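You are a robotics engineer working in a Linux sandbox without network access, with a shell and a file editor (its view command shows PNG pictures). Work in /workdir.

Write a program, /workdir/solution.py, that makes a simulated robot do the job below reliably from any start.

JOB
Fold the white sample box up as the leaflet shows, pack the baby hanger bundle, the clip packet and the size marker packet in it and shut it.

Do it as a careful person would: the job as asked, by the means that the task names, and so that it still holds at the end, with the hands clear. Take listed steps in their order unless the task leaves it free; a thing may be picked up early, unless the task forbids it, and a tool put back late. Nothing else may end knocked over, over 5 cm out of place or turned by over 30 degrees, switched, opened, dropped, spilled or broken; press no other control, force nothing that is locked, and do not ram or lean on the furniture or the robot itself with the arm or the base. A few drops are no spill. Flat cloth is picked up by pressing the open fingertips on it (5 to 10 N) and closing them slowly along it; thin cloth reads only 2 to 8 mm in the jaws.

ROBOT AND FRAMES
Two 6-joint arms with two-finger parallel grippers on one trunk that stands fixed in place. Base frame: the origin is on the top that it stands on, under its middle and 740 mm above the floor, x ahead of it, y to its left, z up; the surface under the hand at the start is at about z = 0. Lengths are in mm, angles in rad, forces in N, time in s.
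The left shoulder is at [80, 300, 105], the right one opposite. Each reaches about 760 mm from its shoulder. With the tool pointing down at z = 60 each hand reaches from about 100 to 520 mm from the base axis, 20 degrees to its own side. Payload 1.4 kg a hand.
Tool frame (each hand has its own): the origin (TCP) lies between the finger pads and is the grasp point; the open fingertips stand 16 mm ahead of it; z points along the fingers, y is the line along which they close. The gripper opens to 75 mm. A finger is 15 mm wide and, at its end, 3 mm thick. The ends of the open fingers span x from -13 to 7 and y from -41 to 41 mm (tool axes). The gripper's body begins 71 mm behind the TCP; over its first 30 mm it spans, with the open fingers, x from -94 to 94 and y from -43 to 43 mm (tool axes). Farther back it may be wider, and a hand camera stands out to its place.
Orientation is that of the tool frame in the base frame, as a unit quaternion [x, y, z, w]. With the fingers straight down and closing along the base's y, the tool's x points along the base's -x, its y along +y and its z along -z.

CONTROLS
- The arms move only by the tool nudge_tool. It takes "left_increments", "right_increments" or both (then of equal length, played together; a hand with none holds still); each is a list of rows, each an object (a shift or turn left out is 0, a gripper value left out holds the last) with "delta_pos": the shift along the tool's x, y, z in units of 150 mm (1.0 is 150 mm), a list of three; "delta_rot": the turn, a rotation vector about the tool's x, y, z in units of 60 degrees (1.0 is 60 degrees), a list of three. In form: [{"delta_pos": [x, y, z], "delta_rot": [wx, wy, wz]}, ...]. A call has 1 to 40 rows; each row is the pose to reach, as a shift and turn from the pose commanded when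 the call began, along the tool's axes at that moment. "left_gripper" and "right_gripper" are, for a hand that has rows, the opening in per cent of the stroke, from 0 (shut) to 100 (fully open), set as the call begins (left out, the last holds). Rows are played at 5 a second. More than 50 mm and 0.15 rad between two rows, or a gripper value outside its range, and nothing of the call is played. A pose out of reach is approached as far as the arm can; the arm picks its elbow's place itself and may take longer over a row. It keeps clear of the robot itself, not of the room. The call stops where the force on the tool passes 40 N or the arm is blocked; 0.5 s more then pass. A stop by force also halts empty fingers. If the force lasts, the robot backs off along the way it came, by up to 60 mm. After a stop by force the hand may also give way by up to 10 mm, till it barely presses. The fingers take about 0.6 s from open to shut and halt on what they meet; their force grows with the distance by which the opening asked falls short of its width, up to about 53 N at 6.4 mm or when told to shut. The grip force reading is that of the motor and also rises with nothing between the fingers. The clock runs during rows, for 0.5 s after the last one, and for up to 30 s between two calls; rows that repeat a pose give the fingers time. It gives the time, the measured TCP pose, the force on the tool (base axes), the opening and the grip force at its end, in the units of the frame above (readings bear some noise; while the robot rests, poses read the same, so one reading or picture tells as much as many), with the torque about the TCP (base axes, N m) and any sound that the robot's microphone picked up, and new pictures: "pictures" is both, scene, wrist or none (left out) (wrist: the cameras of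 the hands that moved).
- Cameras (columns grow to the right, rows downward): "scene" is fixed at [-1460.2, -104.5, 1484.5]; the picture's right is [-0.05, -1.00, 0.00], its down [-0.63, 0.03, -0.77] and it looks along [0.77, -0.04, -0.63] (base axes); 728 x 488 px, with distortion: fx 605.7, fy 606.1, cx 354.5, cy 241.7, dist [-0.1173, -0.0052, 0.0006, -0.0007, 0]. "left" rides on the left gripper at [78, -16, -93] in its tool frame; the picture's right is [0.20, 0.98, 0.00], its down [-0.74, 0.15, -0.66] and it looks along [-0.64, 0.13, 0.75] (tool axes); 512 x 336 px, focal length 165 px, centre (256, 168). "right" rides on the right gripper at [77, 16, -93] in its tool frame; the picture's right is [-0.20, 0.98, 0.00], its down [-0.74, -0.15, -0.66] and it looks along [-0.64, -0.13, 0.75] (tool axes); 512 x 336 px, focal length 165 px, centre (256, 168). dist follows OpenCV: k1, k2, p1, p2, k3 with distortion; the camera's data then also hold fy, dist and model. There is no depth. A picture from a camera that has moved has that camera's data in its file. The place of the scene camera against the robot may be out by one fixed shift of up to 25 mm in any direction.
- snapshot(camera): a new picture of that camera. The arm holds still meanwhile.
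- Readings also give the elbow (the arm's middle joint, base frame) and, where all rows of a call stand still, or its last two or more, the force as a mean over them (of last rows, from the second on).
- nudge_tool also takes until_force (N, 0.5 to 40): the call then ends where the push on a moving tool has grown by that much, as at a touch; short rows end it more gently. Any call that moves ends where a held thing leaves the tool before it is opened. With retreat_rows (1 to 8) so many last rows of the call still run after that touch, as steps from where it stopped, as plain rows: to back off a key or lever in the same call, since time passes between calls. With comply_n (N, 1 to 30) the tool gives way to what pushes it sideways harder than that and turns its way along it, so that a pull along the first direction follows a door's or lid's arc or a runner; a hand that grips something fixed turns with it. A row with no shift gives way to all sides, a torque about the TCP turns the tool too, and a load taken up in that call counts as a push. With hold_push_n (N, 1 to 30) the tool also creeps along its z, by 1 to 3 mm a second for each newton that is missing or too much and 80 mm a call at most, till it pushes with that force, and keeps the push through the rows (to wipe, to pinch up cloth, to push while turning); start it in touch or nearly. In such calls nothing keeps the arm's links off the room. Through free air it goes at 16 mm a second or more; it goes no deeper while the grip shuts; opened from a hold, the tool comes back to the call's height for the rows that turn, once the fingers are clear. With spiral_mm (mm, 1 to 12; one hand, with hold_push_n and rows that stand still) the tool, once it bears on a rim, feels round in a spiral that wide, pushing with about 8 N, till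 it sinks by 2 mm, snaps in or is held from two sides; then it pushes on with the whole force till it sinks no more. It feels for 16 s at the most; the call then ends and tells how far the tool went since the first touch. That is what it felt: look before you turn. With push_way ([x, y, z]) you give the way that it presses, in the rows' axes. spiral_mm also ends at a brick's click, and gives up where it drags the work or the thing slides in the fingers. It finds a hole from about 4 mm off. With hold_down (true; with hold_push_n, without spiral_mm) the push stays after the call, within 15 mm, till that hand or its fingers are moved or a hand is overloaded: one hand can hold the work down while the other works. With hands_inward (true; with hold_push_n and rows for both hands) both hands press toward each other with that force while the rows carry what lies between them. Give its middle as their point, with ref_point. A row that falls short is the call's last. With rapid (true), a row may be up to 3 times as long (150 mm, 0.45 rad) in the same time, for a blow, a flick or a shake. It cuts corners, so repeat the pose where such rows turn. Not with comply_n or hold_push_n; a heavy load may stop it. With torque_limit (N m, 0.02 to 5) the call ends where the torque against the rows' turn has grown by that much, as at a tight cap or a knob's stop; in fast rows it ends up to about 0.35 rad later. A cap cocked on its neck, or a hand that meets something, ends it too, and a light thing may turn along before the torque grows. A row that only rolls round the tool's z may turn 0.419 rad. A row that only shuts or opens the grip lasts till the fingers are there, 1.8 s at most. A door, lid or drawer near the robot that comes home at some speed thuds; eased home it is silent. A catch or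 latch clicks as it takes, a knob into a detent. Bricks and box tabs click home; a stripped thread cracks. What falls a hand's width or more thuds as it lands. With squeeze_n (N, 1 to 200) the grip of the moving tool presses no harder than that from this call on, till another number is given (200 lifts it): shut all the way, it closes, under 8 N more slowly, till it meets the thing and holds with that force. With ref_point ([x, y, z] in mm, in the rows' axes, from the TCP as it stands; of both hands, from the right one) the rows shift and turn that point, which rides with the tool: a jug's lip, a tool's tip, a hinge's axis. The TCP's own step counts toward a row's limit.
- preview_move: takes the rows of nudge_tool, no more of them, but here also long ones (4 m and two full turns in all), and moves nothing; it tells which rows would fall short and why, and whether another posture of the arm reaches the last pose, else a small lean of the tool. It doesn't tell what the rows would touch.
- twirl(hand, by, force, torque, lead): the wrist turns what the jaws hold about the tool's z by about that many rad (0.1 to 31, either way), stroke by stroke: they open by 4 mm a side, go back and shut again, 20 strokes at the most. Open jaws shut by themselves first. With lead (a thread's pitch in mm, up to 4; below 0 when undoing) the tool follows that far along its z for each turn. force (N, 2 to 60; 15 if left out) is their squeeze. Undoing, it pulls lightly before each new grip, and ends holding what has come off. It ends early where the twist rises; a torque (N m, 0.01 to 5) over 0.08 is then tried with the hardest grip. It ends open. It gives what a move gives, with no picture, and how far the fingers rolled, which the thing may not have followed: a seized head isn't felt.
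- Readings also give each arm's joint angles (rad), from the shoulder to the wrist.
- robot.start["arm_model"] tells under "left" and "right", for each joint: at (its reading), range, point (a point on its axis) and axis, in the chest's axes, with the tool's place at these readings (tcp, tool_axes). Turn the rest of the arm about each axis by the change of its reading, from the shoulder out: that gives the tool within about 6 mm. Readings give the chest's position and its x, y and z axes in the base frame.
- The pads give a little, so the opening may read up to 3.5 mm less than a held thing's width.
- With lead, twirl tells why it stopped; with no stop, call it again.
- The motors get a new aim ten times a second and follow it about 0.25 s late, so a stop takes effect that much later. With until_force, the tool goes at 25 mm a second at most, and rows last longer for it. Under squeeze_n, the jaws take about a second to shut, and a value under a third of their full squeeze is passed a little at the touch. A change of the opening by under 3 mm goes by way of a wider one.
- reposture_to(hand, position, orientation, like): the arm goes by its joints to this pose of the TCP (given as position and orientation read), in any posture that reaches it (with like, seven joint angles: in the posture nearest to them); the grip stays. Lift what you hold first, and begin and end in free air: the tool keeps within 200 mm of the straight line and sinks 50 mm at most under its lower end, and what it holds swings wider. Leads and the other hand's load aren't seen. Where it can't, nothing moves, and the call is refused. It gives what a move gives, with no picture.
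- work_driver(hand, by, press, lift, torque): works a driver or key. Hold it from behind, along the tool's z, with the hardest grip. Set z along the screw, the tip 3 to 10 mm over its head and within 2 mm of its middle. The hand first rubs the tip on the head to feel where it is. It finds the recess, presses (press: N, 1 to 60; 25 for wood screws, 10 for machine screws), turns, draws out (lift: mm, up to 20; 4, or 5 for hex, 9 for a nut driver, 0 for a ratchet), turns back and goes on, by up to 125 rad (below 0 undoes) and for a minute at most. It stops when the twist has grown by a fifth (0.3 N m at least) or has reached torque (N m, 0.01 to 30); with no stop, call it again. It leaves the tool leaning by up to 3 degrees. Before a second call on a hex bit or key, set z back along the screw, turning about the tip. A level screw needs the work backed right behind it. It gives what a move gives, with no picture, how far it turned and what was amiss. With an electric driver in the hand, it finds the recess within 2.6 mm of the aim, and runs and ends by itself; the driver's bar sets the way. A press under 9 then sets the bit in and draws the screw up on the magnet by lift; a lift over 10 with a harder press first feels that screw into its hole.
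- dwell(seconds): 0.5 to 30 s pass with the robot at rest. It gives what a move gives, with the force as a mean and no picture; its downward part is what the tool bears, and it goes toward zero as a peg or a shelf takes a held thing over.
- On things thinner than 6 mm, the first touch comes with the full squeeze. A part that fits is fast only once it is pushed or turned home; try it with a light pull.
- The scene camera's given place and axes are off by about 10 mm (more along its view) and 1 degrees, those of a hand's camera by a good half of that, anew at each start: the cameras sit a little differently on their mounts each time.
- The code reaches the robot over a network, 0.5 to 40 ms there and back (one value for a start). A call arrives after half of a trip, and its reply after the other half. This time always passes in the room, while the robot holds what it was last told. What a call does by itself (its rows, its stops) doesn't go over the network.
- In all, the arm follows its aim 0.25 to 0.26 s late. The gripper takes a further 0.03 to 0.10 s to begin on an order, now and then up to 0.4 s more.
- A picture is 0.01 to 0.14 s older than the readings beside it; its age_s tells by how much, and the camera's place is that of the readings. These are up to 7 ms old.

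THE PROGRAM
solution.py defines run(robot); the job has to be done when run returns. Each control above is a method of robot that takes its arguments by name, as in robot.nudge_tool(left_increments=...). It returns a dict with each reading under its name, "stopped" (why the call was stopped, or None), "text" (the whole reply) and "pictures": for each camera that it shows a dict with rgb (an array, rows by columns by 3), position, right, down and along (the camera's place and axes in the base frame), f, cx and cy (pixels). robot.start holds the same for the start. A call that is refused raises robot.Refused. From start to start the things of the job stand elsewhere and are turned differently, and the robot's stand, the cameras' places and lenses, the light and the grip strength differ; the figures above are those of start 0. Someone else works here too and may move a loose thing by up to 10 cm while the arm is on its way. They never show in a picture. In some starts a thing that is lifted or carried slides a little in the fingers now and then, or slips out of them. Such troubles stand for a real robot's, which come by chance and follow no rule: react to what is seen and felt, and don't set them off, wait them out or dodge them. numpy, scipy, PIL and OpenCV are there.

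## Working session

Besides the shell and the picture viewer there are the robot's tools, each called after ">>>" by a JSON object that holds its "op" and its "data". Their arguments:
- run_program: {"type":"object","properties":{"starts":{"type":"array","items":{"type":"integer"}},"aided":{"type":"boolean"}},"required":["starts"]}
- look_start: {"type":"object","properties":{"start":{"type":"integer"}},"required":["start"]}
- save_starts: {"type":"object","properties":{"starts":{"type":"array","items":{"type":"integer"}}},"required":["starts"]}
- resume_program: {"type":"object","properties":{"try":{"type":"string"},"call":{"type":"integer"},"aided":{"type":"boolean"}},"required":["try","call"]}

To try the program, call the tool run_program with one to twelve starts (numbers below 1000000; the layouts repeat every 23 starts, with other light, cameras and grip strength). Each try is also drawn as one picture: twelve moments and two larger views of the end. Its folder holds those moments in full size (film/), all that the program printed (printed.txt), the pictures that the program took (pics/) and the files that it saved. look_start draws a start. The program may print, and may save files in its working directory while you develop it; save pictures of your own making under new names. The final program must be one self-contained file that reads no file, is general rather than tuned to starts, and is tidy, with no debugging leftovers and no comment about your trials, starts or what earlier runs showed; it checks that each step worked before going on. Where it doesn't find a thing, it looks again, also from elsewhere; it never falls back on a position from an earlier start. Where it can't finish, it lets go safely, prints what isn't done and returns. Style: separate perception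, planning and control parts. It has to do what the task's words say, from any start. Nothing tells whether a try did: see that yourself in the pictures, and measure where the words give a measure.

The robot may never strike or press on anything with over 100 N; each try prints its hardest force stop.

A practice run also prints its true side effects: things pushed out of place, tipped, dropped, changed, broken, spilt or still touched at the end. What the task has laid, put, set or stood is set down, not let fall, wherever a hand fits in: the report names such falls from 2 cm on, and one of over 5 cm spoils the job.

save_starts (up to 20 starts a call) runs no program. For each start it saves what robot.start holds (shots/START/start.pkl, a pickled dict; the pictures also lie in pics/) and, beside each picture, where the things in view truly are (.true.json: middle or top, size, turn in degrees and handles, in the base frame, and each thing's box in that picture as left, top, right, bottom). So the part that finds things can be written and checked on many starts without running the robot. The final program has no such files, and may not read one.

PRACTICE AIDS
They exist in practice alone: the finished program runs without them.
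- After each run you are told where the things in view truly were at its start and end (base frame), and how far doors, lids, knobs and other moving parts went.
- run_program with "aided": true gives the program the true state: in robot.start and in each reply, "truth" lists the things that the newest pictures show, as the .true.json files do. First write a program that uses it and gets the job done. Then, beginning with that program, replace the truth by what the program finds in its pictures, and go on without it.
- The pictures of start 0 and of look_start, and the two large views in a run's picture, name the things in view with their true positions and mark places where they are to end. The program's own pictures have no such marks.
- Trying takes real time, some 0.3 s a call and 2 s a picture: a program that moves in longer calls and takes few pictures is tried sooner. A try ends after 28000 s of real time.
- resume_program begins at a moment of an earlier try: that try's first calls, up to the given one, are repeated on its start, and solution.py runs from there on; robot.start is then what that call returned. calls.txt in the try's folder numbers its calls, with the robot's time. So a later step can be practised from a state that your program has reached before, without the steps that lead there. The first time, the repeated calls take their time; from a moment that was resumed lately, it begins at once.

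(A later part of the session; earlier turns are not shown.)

```bash
cd /workdir; cat src/b_perception.py
```

```text
# ======================================================================================
# Perception: pictures
# ======================================================================================

FINGER_CORNERS = np.array([(x, y, z) for x, z, thick in ((-7, 16, 3), (7, 8, 3), (7, -55, 24), (-90, -67, 24))
                           for y in (0, thick)], float)
# Colours as (log of red over blue, log of green over both), reckoned from that of the table.
COLOURS = {'card': (0.49, 0.0), 'baby hanger bundle': (0.74, -0.34), 'clip packet': (0.23, 0.47),
           'size marker packet': (1.58, 0.03)}
USUAL_TABLE = np.array([-0.36, 0.04, 4.47])


def sample(image, pixels):
    flat = pixels.reshape(len(pixels), -1, 2).astype(np.float32)
    return cv2.remap(image, flat, None, cv2.INTER_LINEAR).reshape(pixels.shape[:-1])


class View:
    """A picture with its camera; for a hand's camera also the joint angles that were read."""

    def __init__(self, picture, screens, hand=None, joints=None, opening=0.0):
        self.rgb, self.screens, self.hand, self.joints = picture['rgb'], screens, hand, joints
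        self.size = np.array(self.rgb.shape[1::-1])
        self.focal = np.array([picture['f'], picture.get('fy', picture['f'])])
        self.centre = np.array([picture['cx'], picture['cy']]) - 0.5
        self.radial = np.array(picture.get('dist', np.zeros(2)))[:2]
        axes = np.stack([picture['right'], picture['down'], picture['along']], 1)
        self.given = pose(Rotation.from_matrix(axes).as_matrix(), picture['position'])
        self.free = np.ones(self.rgb.shape[:2], np.uint8)
        if hand:
            self.mount = inverse(tool_pose(hand, joints)) @ self.given
            self.hide_gripper(opening)
        self.blue = self.rgb[..., 2].astype(np.float32)
        self.off_table = self.rgb[..., 0] - 0.45 * self.blue

    def hide_gripper(self, opening):
        self.free = np.ones_like(self.free)
        for side in (1, -1):
            pixels = self.project(self.mount, (FINGER_CORNERS + (0, opening / 2, 0)) * (1, side, 1))[0]
            cv2.fillConvexPoly(self.free, cv2.convexHull(pixels.astype(np.int32)), 0)
        cv2.rectangle(self.free, (110, 262), (402, 336), 0, -1)
        self.free = cv2.erode(self.free, cv2.getStructuringElement(cv2.MORPH_ELLIPSE, (27, 27)))

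    def imagined(self, joints, screens):
        """The same camera at another posture."""
        other = copy.copy(self)
        other.joints, other.screens = joints, screens
        return other

    def camera(self, errors):
        """The true pose of the camera, given each hand's errors."""
        if not self.hand:
            return self.given
        error = errors[self.hand]
        tool = tool_pose(self.hand, self.joints + joint_errors(self.hand, self.joints, error))
        return base_error(self.hand, error) @ tool @ self.mount @ small_motion(error[6:12])

    def error_screws(self, camera):
        """How the camera moves with each of its hand's errors."""
        points, axes, _ = chain(self.hand, self.joints)
        return np.vstack([screws(axes, points), frame_screws(camera), frame_screws(shift(*ARM_BASE[self.hand]))])

    def slopes(self, camera, points, normals):
        """How far points move in the picture along given directions there, as factors of a screw's six numbers."""
        local = (points - camera[:3, 3]) @ camera[:3, :3]
        across = normals * self.focal / local[:, 2:]
        gradient = np.c_[across, -(across * local[:, :2]).sum(1) / local[:, 2]] @ camera[:3, :3].T
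        return np.c_[np.cross(points, gradient), gradient]

    def project(self, camera, points):
        local = (points - camera[:3, 3]) @ camera[:3, :3]
        flat = local[..., :2] / np.maximum(local[..., 2:], 1.0)
        if self.radial.any():
            squared = np.minimum((flat ** 2).sum(-1, keepdims=True), 1.0)
            flat = flat * (1 + self.radial[0] * squared + self.radial[1] * squared ** 2)
        return flat * self.focal + self.centre, local[..., 2]

    def rays(self, camera, pixels):
        flat = seen = (np.asarray(pixels, float) - self.centre) / self.focal
        for _ in range(5 if self.radial.any() else 0):
            squared = (flat ** 2).sum(-1, keepdims=True)
            flat = seen / (1 + self.radial[0] * squared + self.radial[1] * squared ** 2)
        return unit(np.concatenate([flat, np.ones_like(flat[..., :1])], -1)) @ camera[:3, :3].T

    def usable(self, pixels, depth, border=6):
        inside = (depth > 15) & (pixels > border).all(-1) & (pixels < self.size - 1 - border).all(-1)
        index = np.where(inside[..., None], pixels, 0).astype(int)
        return inside & (self.free[index[..., 1], index[..., 0]] > 0)

    def screened(self, camera, rays):
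        """Which rays meet a part of the robot."""
        offsets = self.screens[:, :3] - camera[:3, 3]
        along = rays @ offsets.T
        return ((along > 0) & ((offsets ** 2).sum(1) - along ** 2 < self.screens[:, 3] ** 2)).any(-1)

    def open_mask(self, camera, hidden_by=(), step=4):
        """The pixels that neither the robot nor the given slabs (with their frames) cover."""
        grid = np.stack(np.meshgrid(*[np.arange(step / 2, size, step) for size in self.size]), -1)
        rays = self.rays(camera, grid.reshape(-1, 2))
        covered = self.screened(camera, rays)
        for frame, slab in hidden_by:
            covered |= np.isfinite(slab.depth(frame, camera[:3, 3], rays))
        mask = (~covered).reshape(grid.shape[:2]).astype(np.uint8)
        return cv2.resize(mask, tuple(self.size), interpolation=cv2.INTER_NEAREST) * self.free

    def tints(self):
        """Colour and brightness of each pixel, reckoned from those of the table."""
        logs = np.log(cv2.GaussianBlur(self.rgb.astype(np.float32), (0, 0), 0.6) + 3)
        red, green, blue = np.moveaxis(logs, -1, 0)
        tints = np.stack([red - blue, green - (red + blue) / 2, logs.mean(-1)], -1)
        plain = tints[::4, ::4][(np.abs(tints[::4, ::4, 1]) < 0.2) & (tints[::4, ::4, 2] > 3.5)]
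        bluest = np.percentile(plain[:, 0], 3) if len(plain) else 0.0
        table = np.median(plain[plain[:, 0] < bluest + 0.22], 0) if bluest < -0.12 else USUAL_TABLE
        return tints - table.astype(np.float32)


def card_evidence(view):
    """For each pixel: 1 where it looks like card, -1 where like the table, 0 where like neither."""
    tints = view.tints()
    share = tints[..., 0] / COLOURS['card'][0]
    plausible = np.clip(2 - np.abs(tints[..., 1]) / 0.1, 0, 1) * np.clip((1.5 - share) / 0.2, 0, 1)
    evidence = np.clip(2.6 * (share - 0.5), -1, 1) * plausible
    return np.where(evidence > 0, evidence * np.clip(tints[..., 2] / 0.4, 0, 1), evidence)


def item_mask(view, name):
    """The pixels that have a thing's colour; for a packet also what is printed on it."""
    tints, colour = view.tints(), np.array(COLOURS[name], np.float32)
    distance = np.linalg.norm((tints[..., :2] - colour) * (0.5, 1), axis=-1)
    others = np.min([np.linalg.norm((tints[..., :2] - other) * (0.5, 1), axis=-1)
                     for other in ((0, 0), COLOURS['card'], (0.85, 0.05))], 0)
    mask = ((distance < others) & (distance < 0.3) & (tints[..., 2] > -1.7)).astype(np.uint8)
    if ITEMS[name].solid:
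        joined = cv2.morphologyEx(mask, cv2.MORPH_CLOSE, np.ones((5, 5), np.uint8))
        for contour in cv2.findContours(joined, cv2.RETR_EXTERNAL, cv2.CHAIN_APPROX_SIMPLE)[0]:
            cv2.fillConvexPoly(mask, cv2.convexHull(contour), 1)
    return mask


# ======================================================================================
# Perception: where a shape lies
# ======================================================================================

class Sight(NamedTuple):
    """A view, its camera's pose, and for each pixel the evidence for or against a thing."""
    view: View
    camera: np.ndarray
    evidence: np.ndarray

    def at(self, points):
        pixels, depth = self.view.project(self.camera.astype(np.float32), points.astype(np.float32))
        return sample(self.evidence, np.clip(pixels, -9, 9999)) * (depth > 15)


def card_sight(view, errors, hidden_by=()):
    camera = view.camera(errors)
    return Sight(view, camera, (card_evidence(view) * view.open_mask(camera, hidden_by)).astype(np.float32))


def item_sight(view, errors, name, hidden_by=()):
    camera = view.camera(errors)
    mask = item_mask(view, name)
    evidence = (2.0 * mask - 1) * np.maximum(view.open_mask(camera, hidden_by), mask * view.free)
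    return Sight(view, camera, evidence.astype(np.float32))


def rim_points(shape, margin, count):
    """Random points near the edges of a shape's slabs."""
    random = np.random.default_rng(0)
    lengths = [np.linalg.norm(slab.sides, axis=1) for _, slab in shape]
    total, points = sum(each.sum() for each in lengths), []
    for (frame, slab), each in zip(shape, lengths):
        side = random.choice(len(each), int(count * each.sum() / total) + 1, p=each / each.sum())
        along, out, up = random.uniform((0, -margin, slab.low[2]), (1, margin, slab.high[2]), (len(side), 3)).T
        points.append(apply(frame, slab.outline[side] + along[:, None] * slab.sides[side]
                            + out[:, None] * slab.outward[side] + up[:, None] * Z))
    points = np.vstack(points)
    return points[points[:, 2] > -1]


def silhouette_weights(shape, points, eye):
    """Positive for the points that the shape covers as seen from an eye, negative for the others."""
    rays = unit(points - eye)
    covered = np.any([np.isfinite(slab.depth(frame, eye, rays)) for frame, slab in shape], 0)
    return np.where(covered, 0.5 / max(covered.sum(), 1), -0.5 / max((~covered).sum(), 1))


def search_place(sights, shape, guess, reach, yaw_reach, step, finest, count=260):
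    """The place near a guess where a shape fits the evidence best, and how well (1 for each perfect view)."""
    radius = np.linalg.norm(outline_points(shape)[:, :2], axis=1).max()
    centre, middle_yaw = guess[:3, 3], yaw_of(guess)
    while True:
        points, yaw_step = rim_points(shape, max(2.5 * step, 5.0), count), np.degrees(1.3 * step / radius)
        offsets = step * np.arange(-np.ceil(reach / step), np.ceil(reach / step) + 1)
        grid = centre + np.array([(x, y, 0) for x in offsets for y in offsets if np.hypot(x, y) <= reach + step])
        best = (-np.inf,)
        for yaw in middle_yaw + np.linspace(-yaw_reach, yaw_reach, 2 * int(np.ceil(yaw_reach / yaw_step)) + 1):
            place = flat_pose(*centre[:2], yaw)
            spread = (grid - centre)[:, None] + apply(place, points)
            scores = sum(sight.at(spread) @ silhouette_weights(shape, points, apply(inverse(place), sight.camera[:3, 3]))
                         for sight in sights)
            best = max(best, (scores.max(), yaw, *grid[scores.argmax()]))
        score, middle_yaw, centre = best[0], best[1], np.array(best[2:])
        if step <= finest:
            return flat_pose(*centre[:2], middle_yaw), score
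        reach, yaw_reach, step, count = 1.6 * step, 1.6 * yaw_step, max(step / 2.5, finest), max(count, 700)


def item_spots(sight, name):
    """Where a view shows patches of a thing's colour and about its size: (pixel count, place) of each."""
    mask = cv2.morphologyEx((sight.evidence > 0).astype(np.uint8), cv2.MORPH_CLOSE, np.ones((3, 3), np.uint8))
    count, labels = cv2.connectedComponents(mask)
    size = np.ptp(outline_points(ITEMS[name].shape)[:, 0])
    table = np.abs(sight.view.tints()[..., :2]).max(-1) < 0.2
    eye, spots = sight.camera[:3, 3], []
    for label in np.flatnonzero(np.bincount(labels.ravel(), minlength=count)[1:] >= 12) + 1:
        patch = (labels == label).astype(np.uint8)
        rays = sight.view.rays(sight.camera, np.argwhere(patch)[:, ::-1])
        if rays[:, 2].max() > -0.12:
            continue
        points = eye + rays * ((ITEM_HEIGHT / 2 - eye[2]) / rays[:, 2:])
        middle, extent = cv2.minAreaRect(points[:, :2].astype(np.float32))[:2]
        ring = cv2.dilate(patch, np.ones((11, 11), np.uint8)) > cv2.dilate(patch, np.ones((3, 3), np.uint8))
        near = min(np.linalg.norm(ARM_BASE[hand][:2] - middle) for hand in HANDS) < 850
        if near and 0.35 * size < max(extent) < 1.5 * size + 45 and table[ring].mean() > 0.25:
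            spots.append((len(points), flat_pose(*middle, 0.0)))
    return spots


def find_item(sight, name, guess, reach):
    """The place of a thing in one view, or None."""
    place, score = search_place([sight], ITEMS[name].shape, guess, reach, 90 if ITEMS[name].solid else 180,
                                7.0, 1.0, count=160)
    return place if score > 0.4 else None


def table_share(sights, points):
    """For rows of points: the share of each row that some view shows as bare table."""
    return (np.min([sight.at(points) for sight in sights], 0) < -0.5).mean(-1)


# ======================================================================================
# Perception: the edges of the box
# ======================================================================================

def make_edge_marks(spacing=5.0):
    """Points along the panels' edges: panel, point, outward normal, and whether the card is cut there."""
    marks, flat = [], Box(np.eye(4)).shape()
    for index, (name, panel) in enumerate(PANELS.items()):
        for start, side, normal in zip(panel.outline, panel.sides, panel.outward):
            count = int(np.linalg.norm(side) / spacing)
            points = start + np.arange(1, count)[:, None] / max(count, 1) * side
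            creased = np.any([slab.holds(frame, apply(flat[index][0], points + 0.6 * normal)) for frame, slab in flat], 0)
            tabs = (name == 'inner wall') & (np.abs(np.abs(points[:, 0]) - 62.5) < 22) & (normal[1] > 0.9)
            marks += [(index, *point, *normal, not crease) for point, crease in zip(points[~tabs], creased[~tabs])]
    marks = np.array(marks)
    return marks[:, 0].astype(int), marks[:, 1:4], marks[:, 4:7], marks[:, 7] > 0


MARK_PANEL, MARK_POINT, MARK_NORMAL, MARK_CUT = make_edge_marks()
PANEL_PLANES = np.array([np.resize(np.c_[panel.normals, panel.limits], (8, 4)) for panel in PANELS.values()])
# A camera's pose is known no better than this, in degrees and mm, however well its hand's errors are.
POSE_SPREAD = np.array([0.12] * 3 + [0.7] * 3)
EDGE_WEIGHT = 1.0


def panel_depths(frames, eye, rays):
    """How far each ray goes till it meets each panel."""
    normals = PANEL_PLANES[..., :3] @ np.swapaxes(frames[:, :3, :3], 1, 2)
    gaps = (PANEL_PLANES[..., 3] - (normals * (eye - frames[:, None, :3, 3])).sum(-1)).astype(np.float32)
    slopes = normals.astype(np.float32) @ rays.T.astype(np.float32) + 1e-12
    reach = gaps[..., None] / slopes
    enter = np.where(slopes < 0, reach, 0).max(1)
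    return np.where(enter < np.where(slopes < 0, np.inf, reach).min(1), enter, np.inf).T


class Edges:
    """The edges of the box that a view should show: outlines against the table, and dark cut rims on card."""

    def __init__(self, view, camera, frames, leaflet, crease='floor'):
        marks = np.flatnonzero(TURNS_WITH[crease][MARK_PANEL])
        middles = np.einsum('nij,nj->ni', frames[MARK_PANEL[marks], :3, :3], MARK_POINT[marks]) + frames[MARK_PANEL[marks], :3, 3]
        pixels, depth = view.project(camera, middles)
        usable = view.usable(pixels, depth)
        marks, middles, pixels = marks[usable], middles[usable], pixels[usable]
        panel, axes, eye = MARK_PANEL[marks], frames[MARK_PANEL[marks], :3, :3], camera[:3, 3]
        outward, face = np.einsum('nij,nj->ni', axes, MARK_NORMAL[marks]), axes[:, :, 2]
        tangent = view.project(camera, middles + np.cross(outward, face))[0] - pixels
        normal = unit(tangent[:, ::-1] * (1, -1) + 1e-9)

        def across(step):
            return ((view.project(camera, middles + step)[0] - pixels) * normal).sum(1)

        normal *= np.where(across(outward) < 0, -1, 1)[:, None]
        half = across(face * CARD / 2)
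        rim = np.abs(half)[:, None]
        rays = view.rays(camera, pixels)
        distance = np.linalg.norm(middles - eye, axis=1)
        front = panel_depths(frames, eye, rays)
        front[np.arange(len(marks)), panel] = np.inf
        behind = panel_depths(frames, eye, view.rays(camera, pixels + (rim + 3) * normal)).min(1)
        clear = (front.min(1) > distance - 4) & ~view.screened(camera, rays)
        outline = np.isinf(behind) & (across(20 * outward) + 2 * rim[:, 0] > 3)
        if leaflet is not None:
            outline &= np.all([np.isinf(slab.depth(leaflet @ frame, eye, rays)) for frame, slab in LEAFLET], 0)
        cut = (np.isfinite(behind) & (behind > distance + 4) & MARK_CUT[marks] & (rim[:, 0] > 0.5)
               & ((outward * rays).sum(1) < -0.3))
        keep = clear & (outline | cut)
        self.view, self.panel, self.outline = view, panel[keep], outline[keep]
        self.pixels = (pixels + (rim * normal) * outline[:, None])[keep]
        self.normals, self.rim = normal[keep], rim[keep]
        self.slopes = view.slopes(camera, middles[keep], self.normals)
        # Points that crowd together in the picture tell no more than one.
        self.weights = np.minimum(np.linalg.norm(tangent, axis=1) * 2, 1)[keep] * np.where(self.outline, 1.0, 0.6)

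    def profiles(self, reach):
        """Steps across each edge, how much the picture looks like the edge there, and where it is sharpest."""
        steps = np.arange(-reach, reach + 0.01, 0.25 if reach < 5 else 0.5)

        def along(image, offset):
            return sample(image, self.pixels[:, None] + (steps + offset)[..., None] * self.normals[:, None])

        card, blue = self.view.off_table, self.view.blue
        inner, outer = along(card, -1.5), along(card, 1.5)
        contrast = (inner - outer) / (np.abs(inner) + np.abs(outer) + 14)
        slope = along(card, -0.75) - along(card, 0.75)
        dark = along(blue, -self.rim / 2) + along(blue, self.rim / 2)
        flank = 2 * np.minimum(along(blue, -self.rim - 2), along(blue, self.rim + 2))
        ridge = 2.5 * (flank - dark) / (flank + 20)
        outline = self.outline[:, None]
        return steps, np.where(outline, contrast, ridge), np.where(outline, slope, ridge)

    def match(self, reach):
        """Find each edge within a reach (pixels) of where it should be."""
        self.likeness, self.misses = np.zeros((2, len(self.panel)))
        if len(self.panel):
            steps, likeness, sharpness = self.profiles(reach + 1)
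            best = (likeness * (1 - 0.3 * (steps / (reach + 1)) ** 2)).argmax(1)
            weights = np.where(np.abs(steps - steps[best][:, None]) <= 1.5, np.maximum(sharpness, 0), 0)
            weights = np.maximum(weights - 0.6 * weights.max(1, keepdims=True), 0) + 1e-9
            self.misses, self.likeness = weights @ steps / weights.sum(1), likeness.max(1)
        self.found = (self.likeness > 0.27) & (np.abs(self.misses) < reach + 0.5)
        return self


FINGER_ENDS = np.array([(4.75, 39.3, 15.4), (4.75, -39.3, 15.4)])


def hand_prior(views):
    """What is known of a hand's errors from where its open fingers end in its pictures: values and information."""
    view, errors, information = views[0], USUAL_ERRORS.copy(), np.diag(ERROR_SPREAD ** -2.0)
    brightest = np.max([each.rgb.mean(-1, dtype=np.float32) for each in views], 0)
    steps, ends, pixels = np.arange(-26, 26, 0.25), [], []
    for end, guess in zip(FINGER_ENDS, view.project(view.mount, FINGER_ENDS)[0]):
        grid = guess + np.stack(np.meshgrid(steps, steps), -1)
        patch = sample(brightest, grid)
        finger, ground = np.percentile(patch, (2, 60))
        dark = patch < (finger + ground) / 2
        if ground > 2 * finger:
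            labels = cv2.connectedComponents(dark.astype(np.uint8))[1]
            points = grid[labels == np.bincount(labels[dark]).argmax()]
            top = points[points[:, 1] < points[:, 1].min() + 3]
            if np.ptp(top[:, 0]) < 9:
                ends, pixels = ends + [end, end], pixels + list(top.mean(0))
    for _ in range(3 if ends else 0):
        camera, axes = view.mount @ small_motion(errors[6:12]), np.tile(np.eye(2), (len(ends) // 2, 1))
        slopes = np.pad(-view.slopes(camera, np.array(ends), axes) @ frame_screws(camera).T, ((0, 0), (6, 6)))
        misses = pixels - (view.project(camera, np.array(ends))[0] * axes).sum(1)
        information = np.diag(ERROR_SPREAD ** -2.0) + 4 * slopes.T @ slopes
        errors += np.linalg.solve(information, 4 * slopes.T @ misses - (errors - USUAL_ERRORS) / ERROR_SPREAD ** 2)
    return errors, information


class Unknowns:
    """What a fit may change: the box's place, some creases and, given some views of a hand, that hand's errors."""

    def __init__(self, box, errors, creases=(), place_spread=30.0, hand_views=()):
        self.box, self.errors, self.creases = box, errors, list(creases)
        self.names = ['x', 'y', 'yaw'] + self.creases
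        self.start = self.centre = np.r_[np.zeros(3), [box.angles[name] for name in creases]]
        spreads = [CREASE_SPREAD.get(name, 12.0) for name in creases]
        self.prior = np.diag(np.r_[place_spread * np.array([1, 1, 0.35]), spreads] ** -2.0)
        self.hand = hand_views[0].hand if hand_views else None
        if self.hand:
            values, information = hand_prior(hand_views)
            self.start, self.centre = np.r_[self.start, errors[self.hand]], np.r_[self.centre, values]
            self.prior = block_diag(self.prior, information)

    def state(self, x):
        first = len(self.names)
        return (Box(self.box.place @ flat_pose(*x[:3]), self.box.angles | dict(zip(self.creases, x[3:first]))),
                self.errors | ({self.hand: x[first:]} if self.hand else {}))

    def linearise(self, x, views, leaflet, nudges):
        """For each view: its edges, and how they move across the picture with the unknowns and with the camera."""
        box, errors = self.state(x)
        frames = box.frames()
        hinges = frames[[list(PANELS).index(name) for name in self.creases]]
        motions = np.vstack([frame_screws(box.place)[[3, 4, 2]], screws(hinges[:, :3, 0], hinges[:, :3, 3])])
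        moving = np.array([TURNS_WITH[name] for name in ['floor'] * 3 + self.creases]).T
        for view, nudge in zip(views, nudges):
            camera = view.camera(errors) @ small_motion(nudge)
            edges = Edges(view, camera, frames, leaflet)
            slopes = edges.slopes @ motions.T * moving[edges.panel]
            if self.hand:
                slopes = np.c_[slopes, -edges.slopes @ view.error_screws(camera).T]
            yield edges, slopes, -edges.slopes @ frame_screws(camera).T

    def gain(self, view, leaflet):
        """The information about the unknowns that a view should give."""
        edges, slopes, own = next(self.linearise(self.start, [view], leaflet, np.zeros((1, 6))))
        weights = EDGE_WEIGHT * edges.weights[:, None]
        shared = own.T @ (slopes * weights)
        return slopes.T @ (slopes * weights) - shared.T @ np.linalg.solve(
            own.T @ (own * weights) + np.diag(POSE_SPREAD ** -2.0), shared)


CREASE_SPREAD = {'wall top': 2.0, 'lid': 2.0}


class Fit:
    """The unknowns fitted to the edges in some views, with the doubt in each and how well the pictures agree."""

    def __init__(self, unknowns, views, leaflet, reaches):
        size = len(unknowns.start)
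        x, centre = (np.pad(each, (0, 6 * len(views))) for each in (unknowns.start, unknowns.centre))
        prior = block_diag(unknowns.prior, np.diag(np.tile(POSE_SPREAD, len(views)) ** -2.0))
        for reach in reaches:
            seen, slopes, own = zip(*unknowns.linearise(x[:size], views, leaflet, x[size:].reshape(-1, 6)))
            misses = np.concatenate([edges.match(reach).misses for edges in seen])
            counted = np.concatenate([edges.found * edges.weights for edges in seen])
            slopes, step = np.c_[np.vstack(slopes), block_diag(*own)], np.zeros(len(x))
            for width in np.geomspace(reach / 1.5, max(reach / 5, 0.6), 6):
                weights = EDGE_WEIGHT * counted / (1 + ((slopes @ step - misses) / width) ** 2) ** 2 / max(1.0, width)
                information = slopes.T @ (slopes * weights[:, None]) + prior
                step = np.linalg.solve(information, slopes.T @ (misses * weights) - prior @ (x - centre))
            x = x + step
        covariance = np.linalg.inv(information)[:size, :size]
        self.creases, (self.box, self.errors) = unknowns.creases, unknowns.state(x[:size])
        self.information, self.doubt = np.linalg.inv(covariance), dict(zip(unknowns.names, np.sqrt(np.diag(covariance))))
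        self.panel = np.concatenate([edges.panel for edges in seen])
        self.weights = np.concatenate([edges.weights for edges in seen])
        self.agrees = (counted > 0) & (np.abs(slopes @ step - misses) < 1.4)

    def agreement(self, crease='floor'):
        """The share of the expected edge points, of all panels that turn with a crease, that the pictures show."""
        weights = self.weights * TURNS_WITH[crease][self.panel]
        return weights @ self.agrees / (weights.sum() + 3)


def scan_crease(views, errors, box, leaflet, name, span):
    """The angle, within a span of the expected one, at which a crease fits the pictures best."""
    changes = np.arange(-span, span + 0.1, 4.0)
    changes = changes[np.abs(box.angles[name] + changes - 45) < 75]
    cameras, scores = [view.camera(errors) for view in views], []
    for change in changes:
        frames = box.folded({name: box.angles[name] + change}).frames()
        seen = [Edges(view, camera, frames, leaflet, name).match(2.5) for view, camera in zip(views, cameras)]
        scores.append(sum(edges.weights @ (edges.found * (1 - (edges.misses / 5) ** 2) - 0.3) for edges in seen))
    return box.angles[name] + changes[np.argmax(scores - 1.5 * (changes / span) ** 2)]


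def read_box(views, errors, box, leaflet, spans, place_spread=30.0):
    """Fit the box's place and its folded creases; spans tells for some creases how far off they may be."""
    rough = Fit(Unknowns(box, errors, spans, place_spread), views, leaflet, (14, 8, 4)).box
    for name in CREASES:
        if name in spans:
            rough = rough.folded({name: box.angles[name]})
            rough = rough.folded({name: scan_crease(views, errors, rough, leaflet, name, spans[name])})
    creases = [name for name in CREASES if name in spans or abs(box.angles[name]) > 3
               or (name in FRONT_EARS + BACK_EARS and box.angles[PANELS[name].parent] > 45)]
    return Fit(Unknowns(rough, errors, creases, place_spread), views, leaflet, (5, 3, 2))


def find_blank(views, errors, guess):
    """Search widely for the flat box, either way round, and fit it with the errors of the hand that saw it."""
    sights, shape = [card_sight(view, errors) for view in views], Box(np.eye(4)).shape()
    places = [search_place(sights, shape, guess @ turn(Z, yaw), 300, 90, 25, 4)[0] for yaw in (45, 225)]
    return max((Fit(Unknowns(Box(place), errors, hand_views=views), views, None, (18, 12, 8, 5, 3)) for place in places),
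               key=Fit.agreement)


def find_leaflet(views, errors, box, guess, reach):
    """The leaflet's outline changes with the place it is seen from, so a wide search is made in parts."""
    sights = [card_sight(view, errors, placed_shape(box.place, box.shape())) for view in views if view.hand]
    parts = [guess @ shift(x=along) for along in np.arange(-reach, reach + 1, 70)]
    return max((search_place(sights, LEAFLET, part, 60, 20, 16, 3) for part in parts), key=lambda found: found[1])[0]
```

```bash
cd /workdir; sed -n 1,340p src/c_planning.py
```

```text
# ======================================================================================
# Planning: clearance and free paths
# ======================================================================================

# Spheres (x, y, z, radius) round the gripper and round one finger, in tool axes.
BODY_SPHERES = np.array([(x, y, -88, 19) for x in (-76, -45, -14) for y in (-25, 25)]
                        + [(x, y, -77, 7) for x in (-88, -66, -44, -22, 0) for y in (-37, 37)]
                        + [(-45, 0, -115, 35), (-45, 0, -145, 35), (30, 0, -108, 20), (58, 0, -104, 20)], float)
CAMERA_SPHERE = {'left': (80, -16, -100, 24), 'right': (80, 16, -100, 24)}
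FINGER_SPHERES = np.array([(2, 3, -15, 4), (-16, 3, -15, 4), (-34, 3, -15, 4), (-2, 8, -40, 8), (-28, 8, -40, 8),
                           (-54, 8, -40, 8), (-5, 12, -60, 12), (-38, 12, -60, 12), (-72, 12, -60, 12)], float)
POLE_SPHERES = np.array([(0, 0, 10, 55), (0, 0, 60, 40)] + [(-0.3 * z, 0, z, 32) for z in range(100, 600, 40)], float)
BASE_RADIUS = 42.0
JOINT_LEVERS = np.array([400.0, 380.0, 330.0, 200.0, 160.0, 90.0])
# The middle four joints of postures with the hand drawn in: low, half up and high.
DRAWN_IN = np.radians([(-8, 110, 78, 0), (-25, 100, 80, 0), (-35, 85, 75, 0)])


def arm_spheres(hand, q, opening):
    """Centres and radii of spheres that cover an arm from its shoulder to near its fingertips."""
    points, axes, tool = chain(hand, q)
    fingers = FINGER_SPHERES + (0, opening / 2, 0, 0)
    on_tool = np.vstack([fingers, fingers * (1, -1, 1, 1), BODY_SPHERES, CAMERA_SPHERE[hand]])
    centres = [on_tool[:, :3] @ np.swapaxes(tool[..., :3, :3], -1, -2) + tool[..., None, :3, 3]]
    radii = [on_tool[:, 3]]
    shoulder, elbow, pitch, wrist = (points[..., k, None, :] for k in range(1, 5))
    forearm = elbow + 0.057 * (pitch - elbow) - 0.231 * np.cross(axes[..., 2, None, :], pitch - elbow)
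    motor = wrist + 66 * axes[..., 4, None, :]
    for start, end, shares, radius in ((wrist, motor, (0, 0.5, 1), 38), (motor, pitch, (0.5, 1), 38),
                                       (pitch, forearm, (0.2, 0.4, 0.6, 0.8, 1), 34),
                                       (elbow, shoulder, (0, 0.2, 0.4, 0.6, 0.8), 38)):
        shares = np.array(shares, float)[:, None]
        centres.append(start * (1 - shares) + end * shares)
        radii.append(np.full(len(shares), radius))
    return np.concatenate(centres, -2), np.concatenate(radii)


def segment_distance(points, start, end):
    way = end - start
    share = np.clip(((points - start) * way).sum(-1) / (way * way).sum(-1), 0, 1)
    return np.linalg.norm(points - start - share[..., None] * way, axis=-1)


def self_clearance(hand, q):
    """How far the hand stays outside the zone that the robot keeps free round its upper arm and base."""
    points, _, tool = chain(hand, q)
    marks = np.array([(*CAMERA_SPHERE[hand][:3], 72, 92), (-94, 0, -88, 124, 135), (0, 0, -88, 104, 115),
                      (0, 40, 0, 80, 92), (0, -40, 0, 80, 92)], float)
    places = marks[:, :3] @ np.swapaxes(tool[..., :3, :3], -1, -2) + tool[..., None, :3, 3]
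    to_arm = segment_distance(places, points[..., None, 1, :], points[..., None, 2, :]) - marks[:, 3]
    to_base = segment_distance(places, ARM_BASE[hand] - 150 * Z, ARM_BASE[hand]) - marks[:, 4]
    return np.minimum(np.minimum(to_arm, to_base).min(-1), 3 * (156 - np.degrees(q[..., 2])))


def base_spheres(hand):
    return np.array([(*ARM_BASE[hand][:2], z, BASE_RADIUS) for z in (20, 60, 110)])


def standing_spheres(hand, q, opening):
    centres, radii = arm_spheres(hand, q, opening)
    return np.c_[centres, radii]


def sphere_distance(points, spheres):
    distances = cdist(points.reshape(-1, 3), spheres[:, :3])
    distances -= spheres[:, 3]
    return distances.min(-1).reshape(points.shape[:-1])


def leaflet_distance(points, leaflet):
    if leaflet is None:
        return np.full(points.shape[:-1], 1e3)
    x, y, z = np.moveaxis((points - leaflet[:3, 3]) @ leaflet[:3, :3], -1, 0)
    face = z * sind(LEAFLET_LEAN) - (y + LEAFLET_DEPTH / 2) * cosd(LEAFLET_LEAN)
    return beyond(np.stack([np.abs(x) - LEAFLET_WIDTH / 2, np.maximum(face, y - LEAFLET_DEPTH / 2),
                            z - LEAFLET_HEIGHT], -1))


def box_distance(points, box, touched=()):
    nearest = np.full(points.shape[:-1], 1e3)
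    for (name, panel), frame in zip(PANELS.items(), [] if box is None else box.frames()):
        if name not in touched:
            nearest = np.minimum(nearest, panel.distance(frame, points))
    return nearest


class World:
    """What is known of the things on the table and of the arms."""

    def __init__(self):
        self.box = self.leaflet = None
        self.items = {}
        self.errors = dict.fromkeys(HANDS, USUAL_ERRORS)
        self.bodies = {}

    def distance(self, hand, points, box, touched=(), alone=False):
        """How far points of an arm are from the table, the leaflet, the box and the rest of the robot."""
        other = other_hand(hand)
        robot = np.vstack([POLE_SPHERES, base_spheres(other)] + ([] if alone else [self.bodies[other]]))
        return np.min([points[..., 2], sphere_distance(points, robot), leaflet_distance(points, self.leaflet),
                       box_distance(points, box, touched)], 0)

    def clearance(self, hand, q, opening, box, touched=(), alone=False):
        centres, radii = arm_spheres(hand, q, opening)
        return (self.distance(hand, centres, box, touched, alone) - radii).min(-1)

    def room(self, hand, q, opening, load=()):
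        """The clearance for travel, which also counts the fingertips and the points of a load (tool axes)."""
        tool = tool_pose(hand, q)
        points = np.array([FINGERTIP + (0, side * (opening / 2 + 1.5), 0) for side in (-1, 0, 1)] + list(load))
        points = points @ np.swapaxes(tool[..., :3, :3], -1, -2) + tool[..., None, :3, 3]
        tips = np.minimum(self.distance(hand, points, self.box) - 5, points[..., 2] - ITEM_HEIGHT).min(-1)
        if len(load):
            own = np.concatenate([segment_distance(points, *np.moveaxis(chain(hand, q)[0][..., None, 1:3, :], -2, 0)),
                                  sphere_distance(points, base_spheres(hand)) + 40], -1)
            tips = np.minimum(tips, own.min(-1) - 40)
        return np.min([tips, self.clearance(hand, q, opening, self.box), self_clearance(hand, q)], 0)

    def screens(self, hand=None, body=None):
        """Spheres round the parts of the robot that may stand in a picture; a hand's camera knows its own gripper."""
        bodies = self.bodies | ({hand: (self.bodies[hand] if body is None else body)[-10:]} if hand else {})
        return np.vstack([POLE_SPHERES, *map(base_spheres, HANDS), *bodies.values()])

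    def item_points(self, name, place=None):
        return apply(self.items[name] if place is None else place, outline_points(ITEMS[name].shape))

    def ground_room(self, points, without=()):
        """How far points (in rows) stay from the leaflet, the trunk and the things on the table."""
        room = np.minimum(leaflet_distance(points, self.leaflet), sphere_distance(points, POLE_SPHERES[:2]))
        for name in set(self.items) - set(without):
            room = np.minimum(room, sphere_distance(points, np.insert(self.item_points(name), 3, 4.0, 1)))
        return room.min(-1)


def joint_line(hand, postures, shift_a_row=36.0, turn_a_row=7.0):
    """Rows along straight lines in joint space."""
    rows = []
    for a, b in zip(postures, postures[1:]):
        tools = tool_pose(hand, np.linspace(a, b, 7))
        steps = np.array([gap(A, B) for A, B in zip(tools, tools[1:])]).max(0) * 6
        count = int(max(steps[0] / shift_a_row, steps[1] / turn_a_row, np.degrees(np.abs(b - a).max()) / 9)) + 1
        rows += list(np.linspace(a, b, count + 1)[1:])
    return np.array(rows)


def find_path(room, start, goal, wanted):
    """Postures from start to goal between which room(postures) stays large: a roadmap that is checked lazily."""
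    ends = np.array([start, goal])
    at_ends = room(ends) - 2

    def free(q):
        away = np.linalg.norm((q[:, None] - ends) * JOINT_LEVERS, axis=-1)
        return room(q) >= np.minimum((at_ends + 0.1 * away).min(1), wanted)

    def leg_free(a, b):
        return free(np.linspace(a, b, int(np.linalg.norm((b - a) * JOINT_LEVERS) / 12) + 3)).all()

    if leg_free(start, goal):
        return [start, goal]
    random = np.random.default_rng(0)
    for count in (250, 800, 2000):
        shares = random.choice([0, 0, 0.2, 0.4, 0.6, 0.8, 1, 1], (count, 1))
        nodes = start * (1 - shares) + goal * shares
        drawn_in = DRAWN_IN[random.choice(len(DRAWN_IN), count)]
        nodes[:, 1:5] += random.choice([0, 0.3, 0.6, 1], (count, 1)) * (drawn_in - nodes[:, 1:5])
        nodes += random.choice([10, 25, 50, 90], (count, 1)) / JOINT_LEVERS * random.normal(size=(count, 6))
        nodes = np.clip(nodes, JOINT_LOW + 0.08, JOINT_HIGH - 0.08)
        nodes = np.vstack([ends, nodes[free(nodes)]])
        tree = KDTree(nodes * JOINT_LEVERS)
        lengths, near = (each[:, 1:] for each in tree.query(tree.data, min(25, len(nodes))))
        graph = csr_matrix(((lengths * (1 + lengths / 400)).ravel(), near.ravel(), near.shape[1] * np.arange(len(nodes) + 1)))
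        graph.resize(len(nodes), len(nodes))
        graph, good = graph.maximum(graph.T), set()
        for _ in range(60):
            before, route = dijkstra(graph, indices=1, return_predecessors=True)[1], [0]
            while before[route[-1]] >= 0:
                route.append(before[route[-1]])
            if route[-1] != 1:
                break
            for a, b in set(zip(route, route[1:])) - good:
                if leg_free(nodes[a], nodes[b]):
                    good.add((a, b))
                else:
                    graph[a, b] = graph[b, a] = np.inf
            if good.issuperset(zip(route, route[1:])):
                path = [start]
                while len(route) > 1:
                    far = next(k for k in range(len(route) - 1, 0, -1) if k == 1 or leg_free(path[-1], nodes[route[k]]))
                    route = route[far:]
                    path.append(nodes[route[0]])
                return path
    return None


def free_path(world, hand, start, goal, opening, load=()):
    for wanted in (18.0, 6.0):
        path = find_path(lambda q: world.room(hand, q, opening, load), start, goal, wanted)
        if path:
            return joint_line(hand, path)
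    raise Failure(f'no free path for the {hand} arm')


# ======================================================================================
# Planning: where to look from
# ======================================================================================

def pan_posture(hand, bearing):
    """A posture close to the arm's base from which its camera looks out over the table."""
    return joints_for(hand, flat_pose(*ARM_BASE[hand][:2], bearing) @ shift(250, 0, 140) @ DOWN)


def rest_posture(hand):
    return pan_posture(hand, 10 if hand == 'left' else -75)


def view_postures(world, view, focus, start, distances, count):
    """Free postures, near ones first, from which a hand's camera has a point in its picture."""
    azimuth, elevation, distance, roll, nod, side = np.random.default_rng(count).uniform(
        (0, 30, distances[0], -180, -28, -22), (360, 88, distances[1], 180, 4, 22), (6000, 6)).T
    axes = Rotation.from_euler('ZX', np.c_[azimuth, -90 - elevation], degrees=True)
    cameras = np.tile(np.eye(4), (len(azimuth), 1, 1))
    cameras[:, :3, 3] = focus - distance[:, None] * axes.apply(Z)
    cameras[:, :3, :3] = (axes * Rotation.from_euler('ZXY', np.c_[roll, nod, side], degrees=True)).as_matrix()
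    postures = joints_for(view.hand, cameras @ inverse(view.mount))
    postures = postures[joint_margin(postures) > 9]
    postures = postures[world.room(view.hand, postures, STROKE) > 25]
    order = np.argsort(travel_cost(postures, start))
    return postures[np.r_[order[:count // 2], order[count // 2::max(1, len(order) * 2 // count)]][:count]]


def travel_cost(postures, start):
    return np.linalg.norm((postures - start) * JOINT_LEVERS, axis=-1) / 400


def view_gains(world, view, unknowns, postures):
    """For each posture: the information about the unknowns that a picture from there should give."""
    readings = postures - joint_errors(view.hand, postures, world.errors[view.hand])
    return np.array([unknowns.gain(view.imagined(read, world.screens(view.hand, standing_spheres(view.hand, q, STROKE))),
                                   world.leaflet) for q, read in zip(postures, readings)])


def view_costs(postures, start, taken, travel_weight):
    """Far postures take time, and those near one already taken tell little that is new."""
    return travel_weight * travel_cost(postures, start) + sum(np.exp(-(travel_cost(postures, q) / 0.3) ** 2) for q in taken)


def best_view(information, gains, measures, costs):
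    """The view that leaves the least doubt in some measures (rows of factors of the unknowns), for its cost."""
    doubts = np.einsum('ij,njk,ik->n', measures, np.linalg.inv(information + gains), measures)
    return np.argmin(np.log(doubts) + costs)


def tip_measures(view, postures, box):
    """How the place of the fingertips on the box, at some postures, depends on its place and the hand's errors."""
    rows = []
    for q in postures:
        errors = view.imagined(q, None).error_screws(np.eye(4)) * (np.arange(18) // 6 != 1)[:, None]
        motions = np.vstack([-frame_screws(box.place)[[3, 4, 2]], errors])
        rows.append((np.cross(motions[:, :3], apply(tool_pose(view.hand, q), FINGERTIP)) + motions[:, 3:]).T)
    return np.vstack(rows)


# ======================================================================================
# Planning: choosing among ways to do an action
# ======================================================================================

POOR = 6.0


class Key(NamedTuple):
    """A pose that an action passes, the box at that time, the panels it may touch and its push (force, point)."""
    tool: np.ndarray
    opening: float
    box: Box
    touched: tuple = ()
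    push: tuple = (np.zeros(3), FINGERTIP)


class Choice:
    """The options for one action of a hand; keys(option) gives the poses that it passes."""

    def __init__(self, hand, options, keys, dislike=lambda option: 0.0):
        self.hand, self.options = hand, list(options)
        table = [keys(option) for option in self.options]
        self.keys = table[0]
        self.tools = np.array([[key.tool for key in row] for row in table])
        self.pushes = np.array([[key.push for key in row] for row in table])
        self.dislikes = np.array([dislike(option) for option in self.options])

    def key_costs(self, world, motion=np.eye(4), alone=False):
        """For each option and key: a cost for being near to joint limits and to obstacles, with all moved."""
        postures = joints_for(self.hand, motion @ self.tools)
        costs = np.where(joint_margin(postures) < -3, 1000.0, 0.0)
        for k, key in enumerate(self.keys):
            open_options = np.flatnonzero(costs[:, :k + 1].max(1) < 1000)
            q, (forces, points) = postures[open_options, k], np.moveaxis(self.pushes[open_options, k], 1, 0)
            commands = (q - np.radians(world.errors[self.hand][:6])
                        + joint_give(self.hand, q, forces @ motion[:3, :3].T, points))
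            clearance = world.clearance(self.hand, q, key.opening, key.box.moved(motion @ key.box.place), key.touched, alone)
            shares = np.array([(joint_margin(commands) - 1) / 12, clearance / 16, self_clearance(self.hand, commands) / 20])
            costs[open_options, k] = (np.maximum(0, 1 - shares) ** 2 + 4 * (shares < 0)).sum(0)
        return costs

    def best(self, world, motion=np.eye(4), alone=False):
        costs = self.key_costs(world, motion, alone).sum(1) + self.dislikes
        return costs.min(), self.options[costs.argmin()]


def work_place(along, across, yaw):
    """A place in the strip of table that runs out from the trunk, past the right arm."""
    return turn(Z, -43) @ flat_pose(along, across, yaw + 43)


def box_room(world, box, place, without=()):
    return world.ground_room(apply(place, outline_points(box.shape(), 20.0)), without)


def choose_place(world, box, wanted, actions, without=()):
    """Where the box should lie for some actions: where it lies if that will do, else near the wanted place."""
    choices = actions(box.moved(np.eye(4)))

    def cost(place):
        room = box_room(world, box, place, without)
        return sum(choice.best(world, place, alone=True)[0] for choice in choices) + max(0.0, 25 - room) / 5

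    steps = [shift(x=20), shift(x=-20), shift(y=25), shift(y=-25), turn(Z, 7), turn(Z, -7)]
    best, least = wanted, cost(wanted)
    for _ in range(4):
        if least < 1.0:
            break
        costs = [cost(best @ step) + 0.3 for step in steps]
        if min(costs) >= least:
            break
        best, least = best @ steps[np.argmin(costs)], min(costs) - 0.3
    return box.place if cost(box.place) < least + 1.0 else best


def box_route(world, box, goal, without=()):
```

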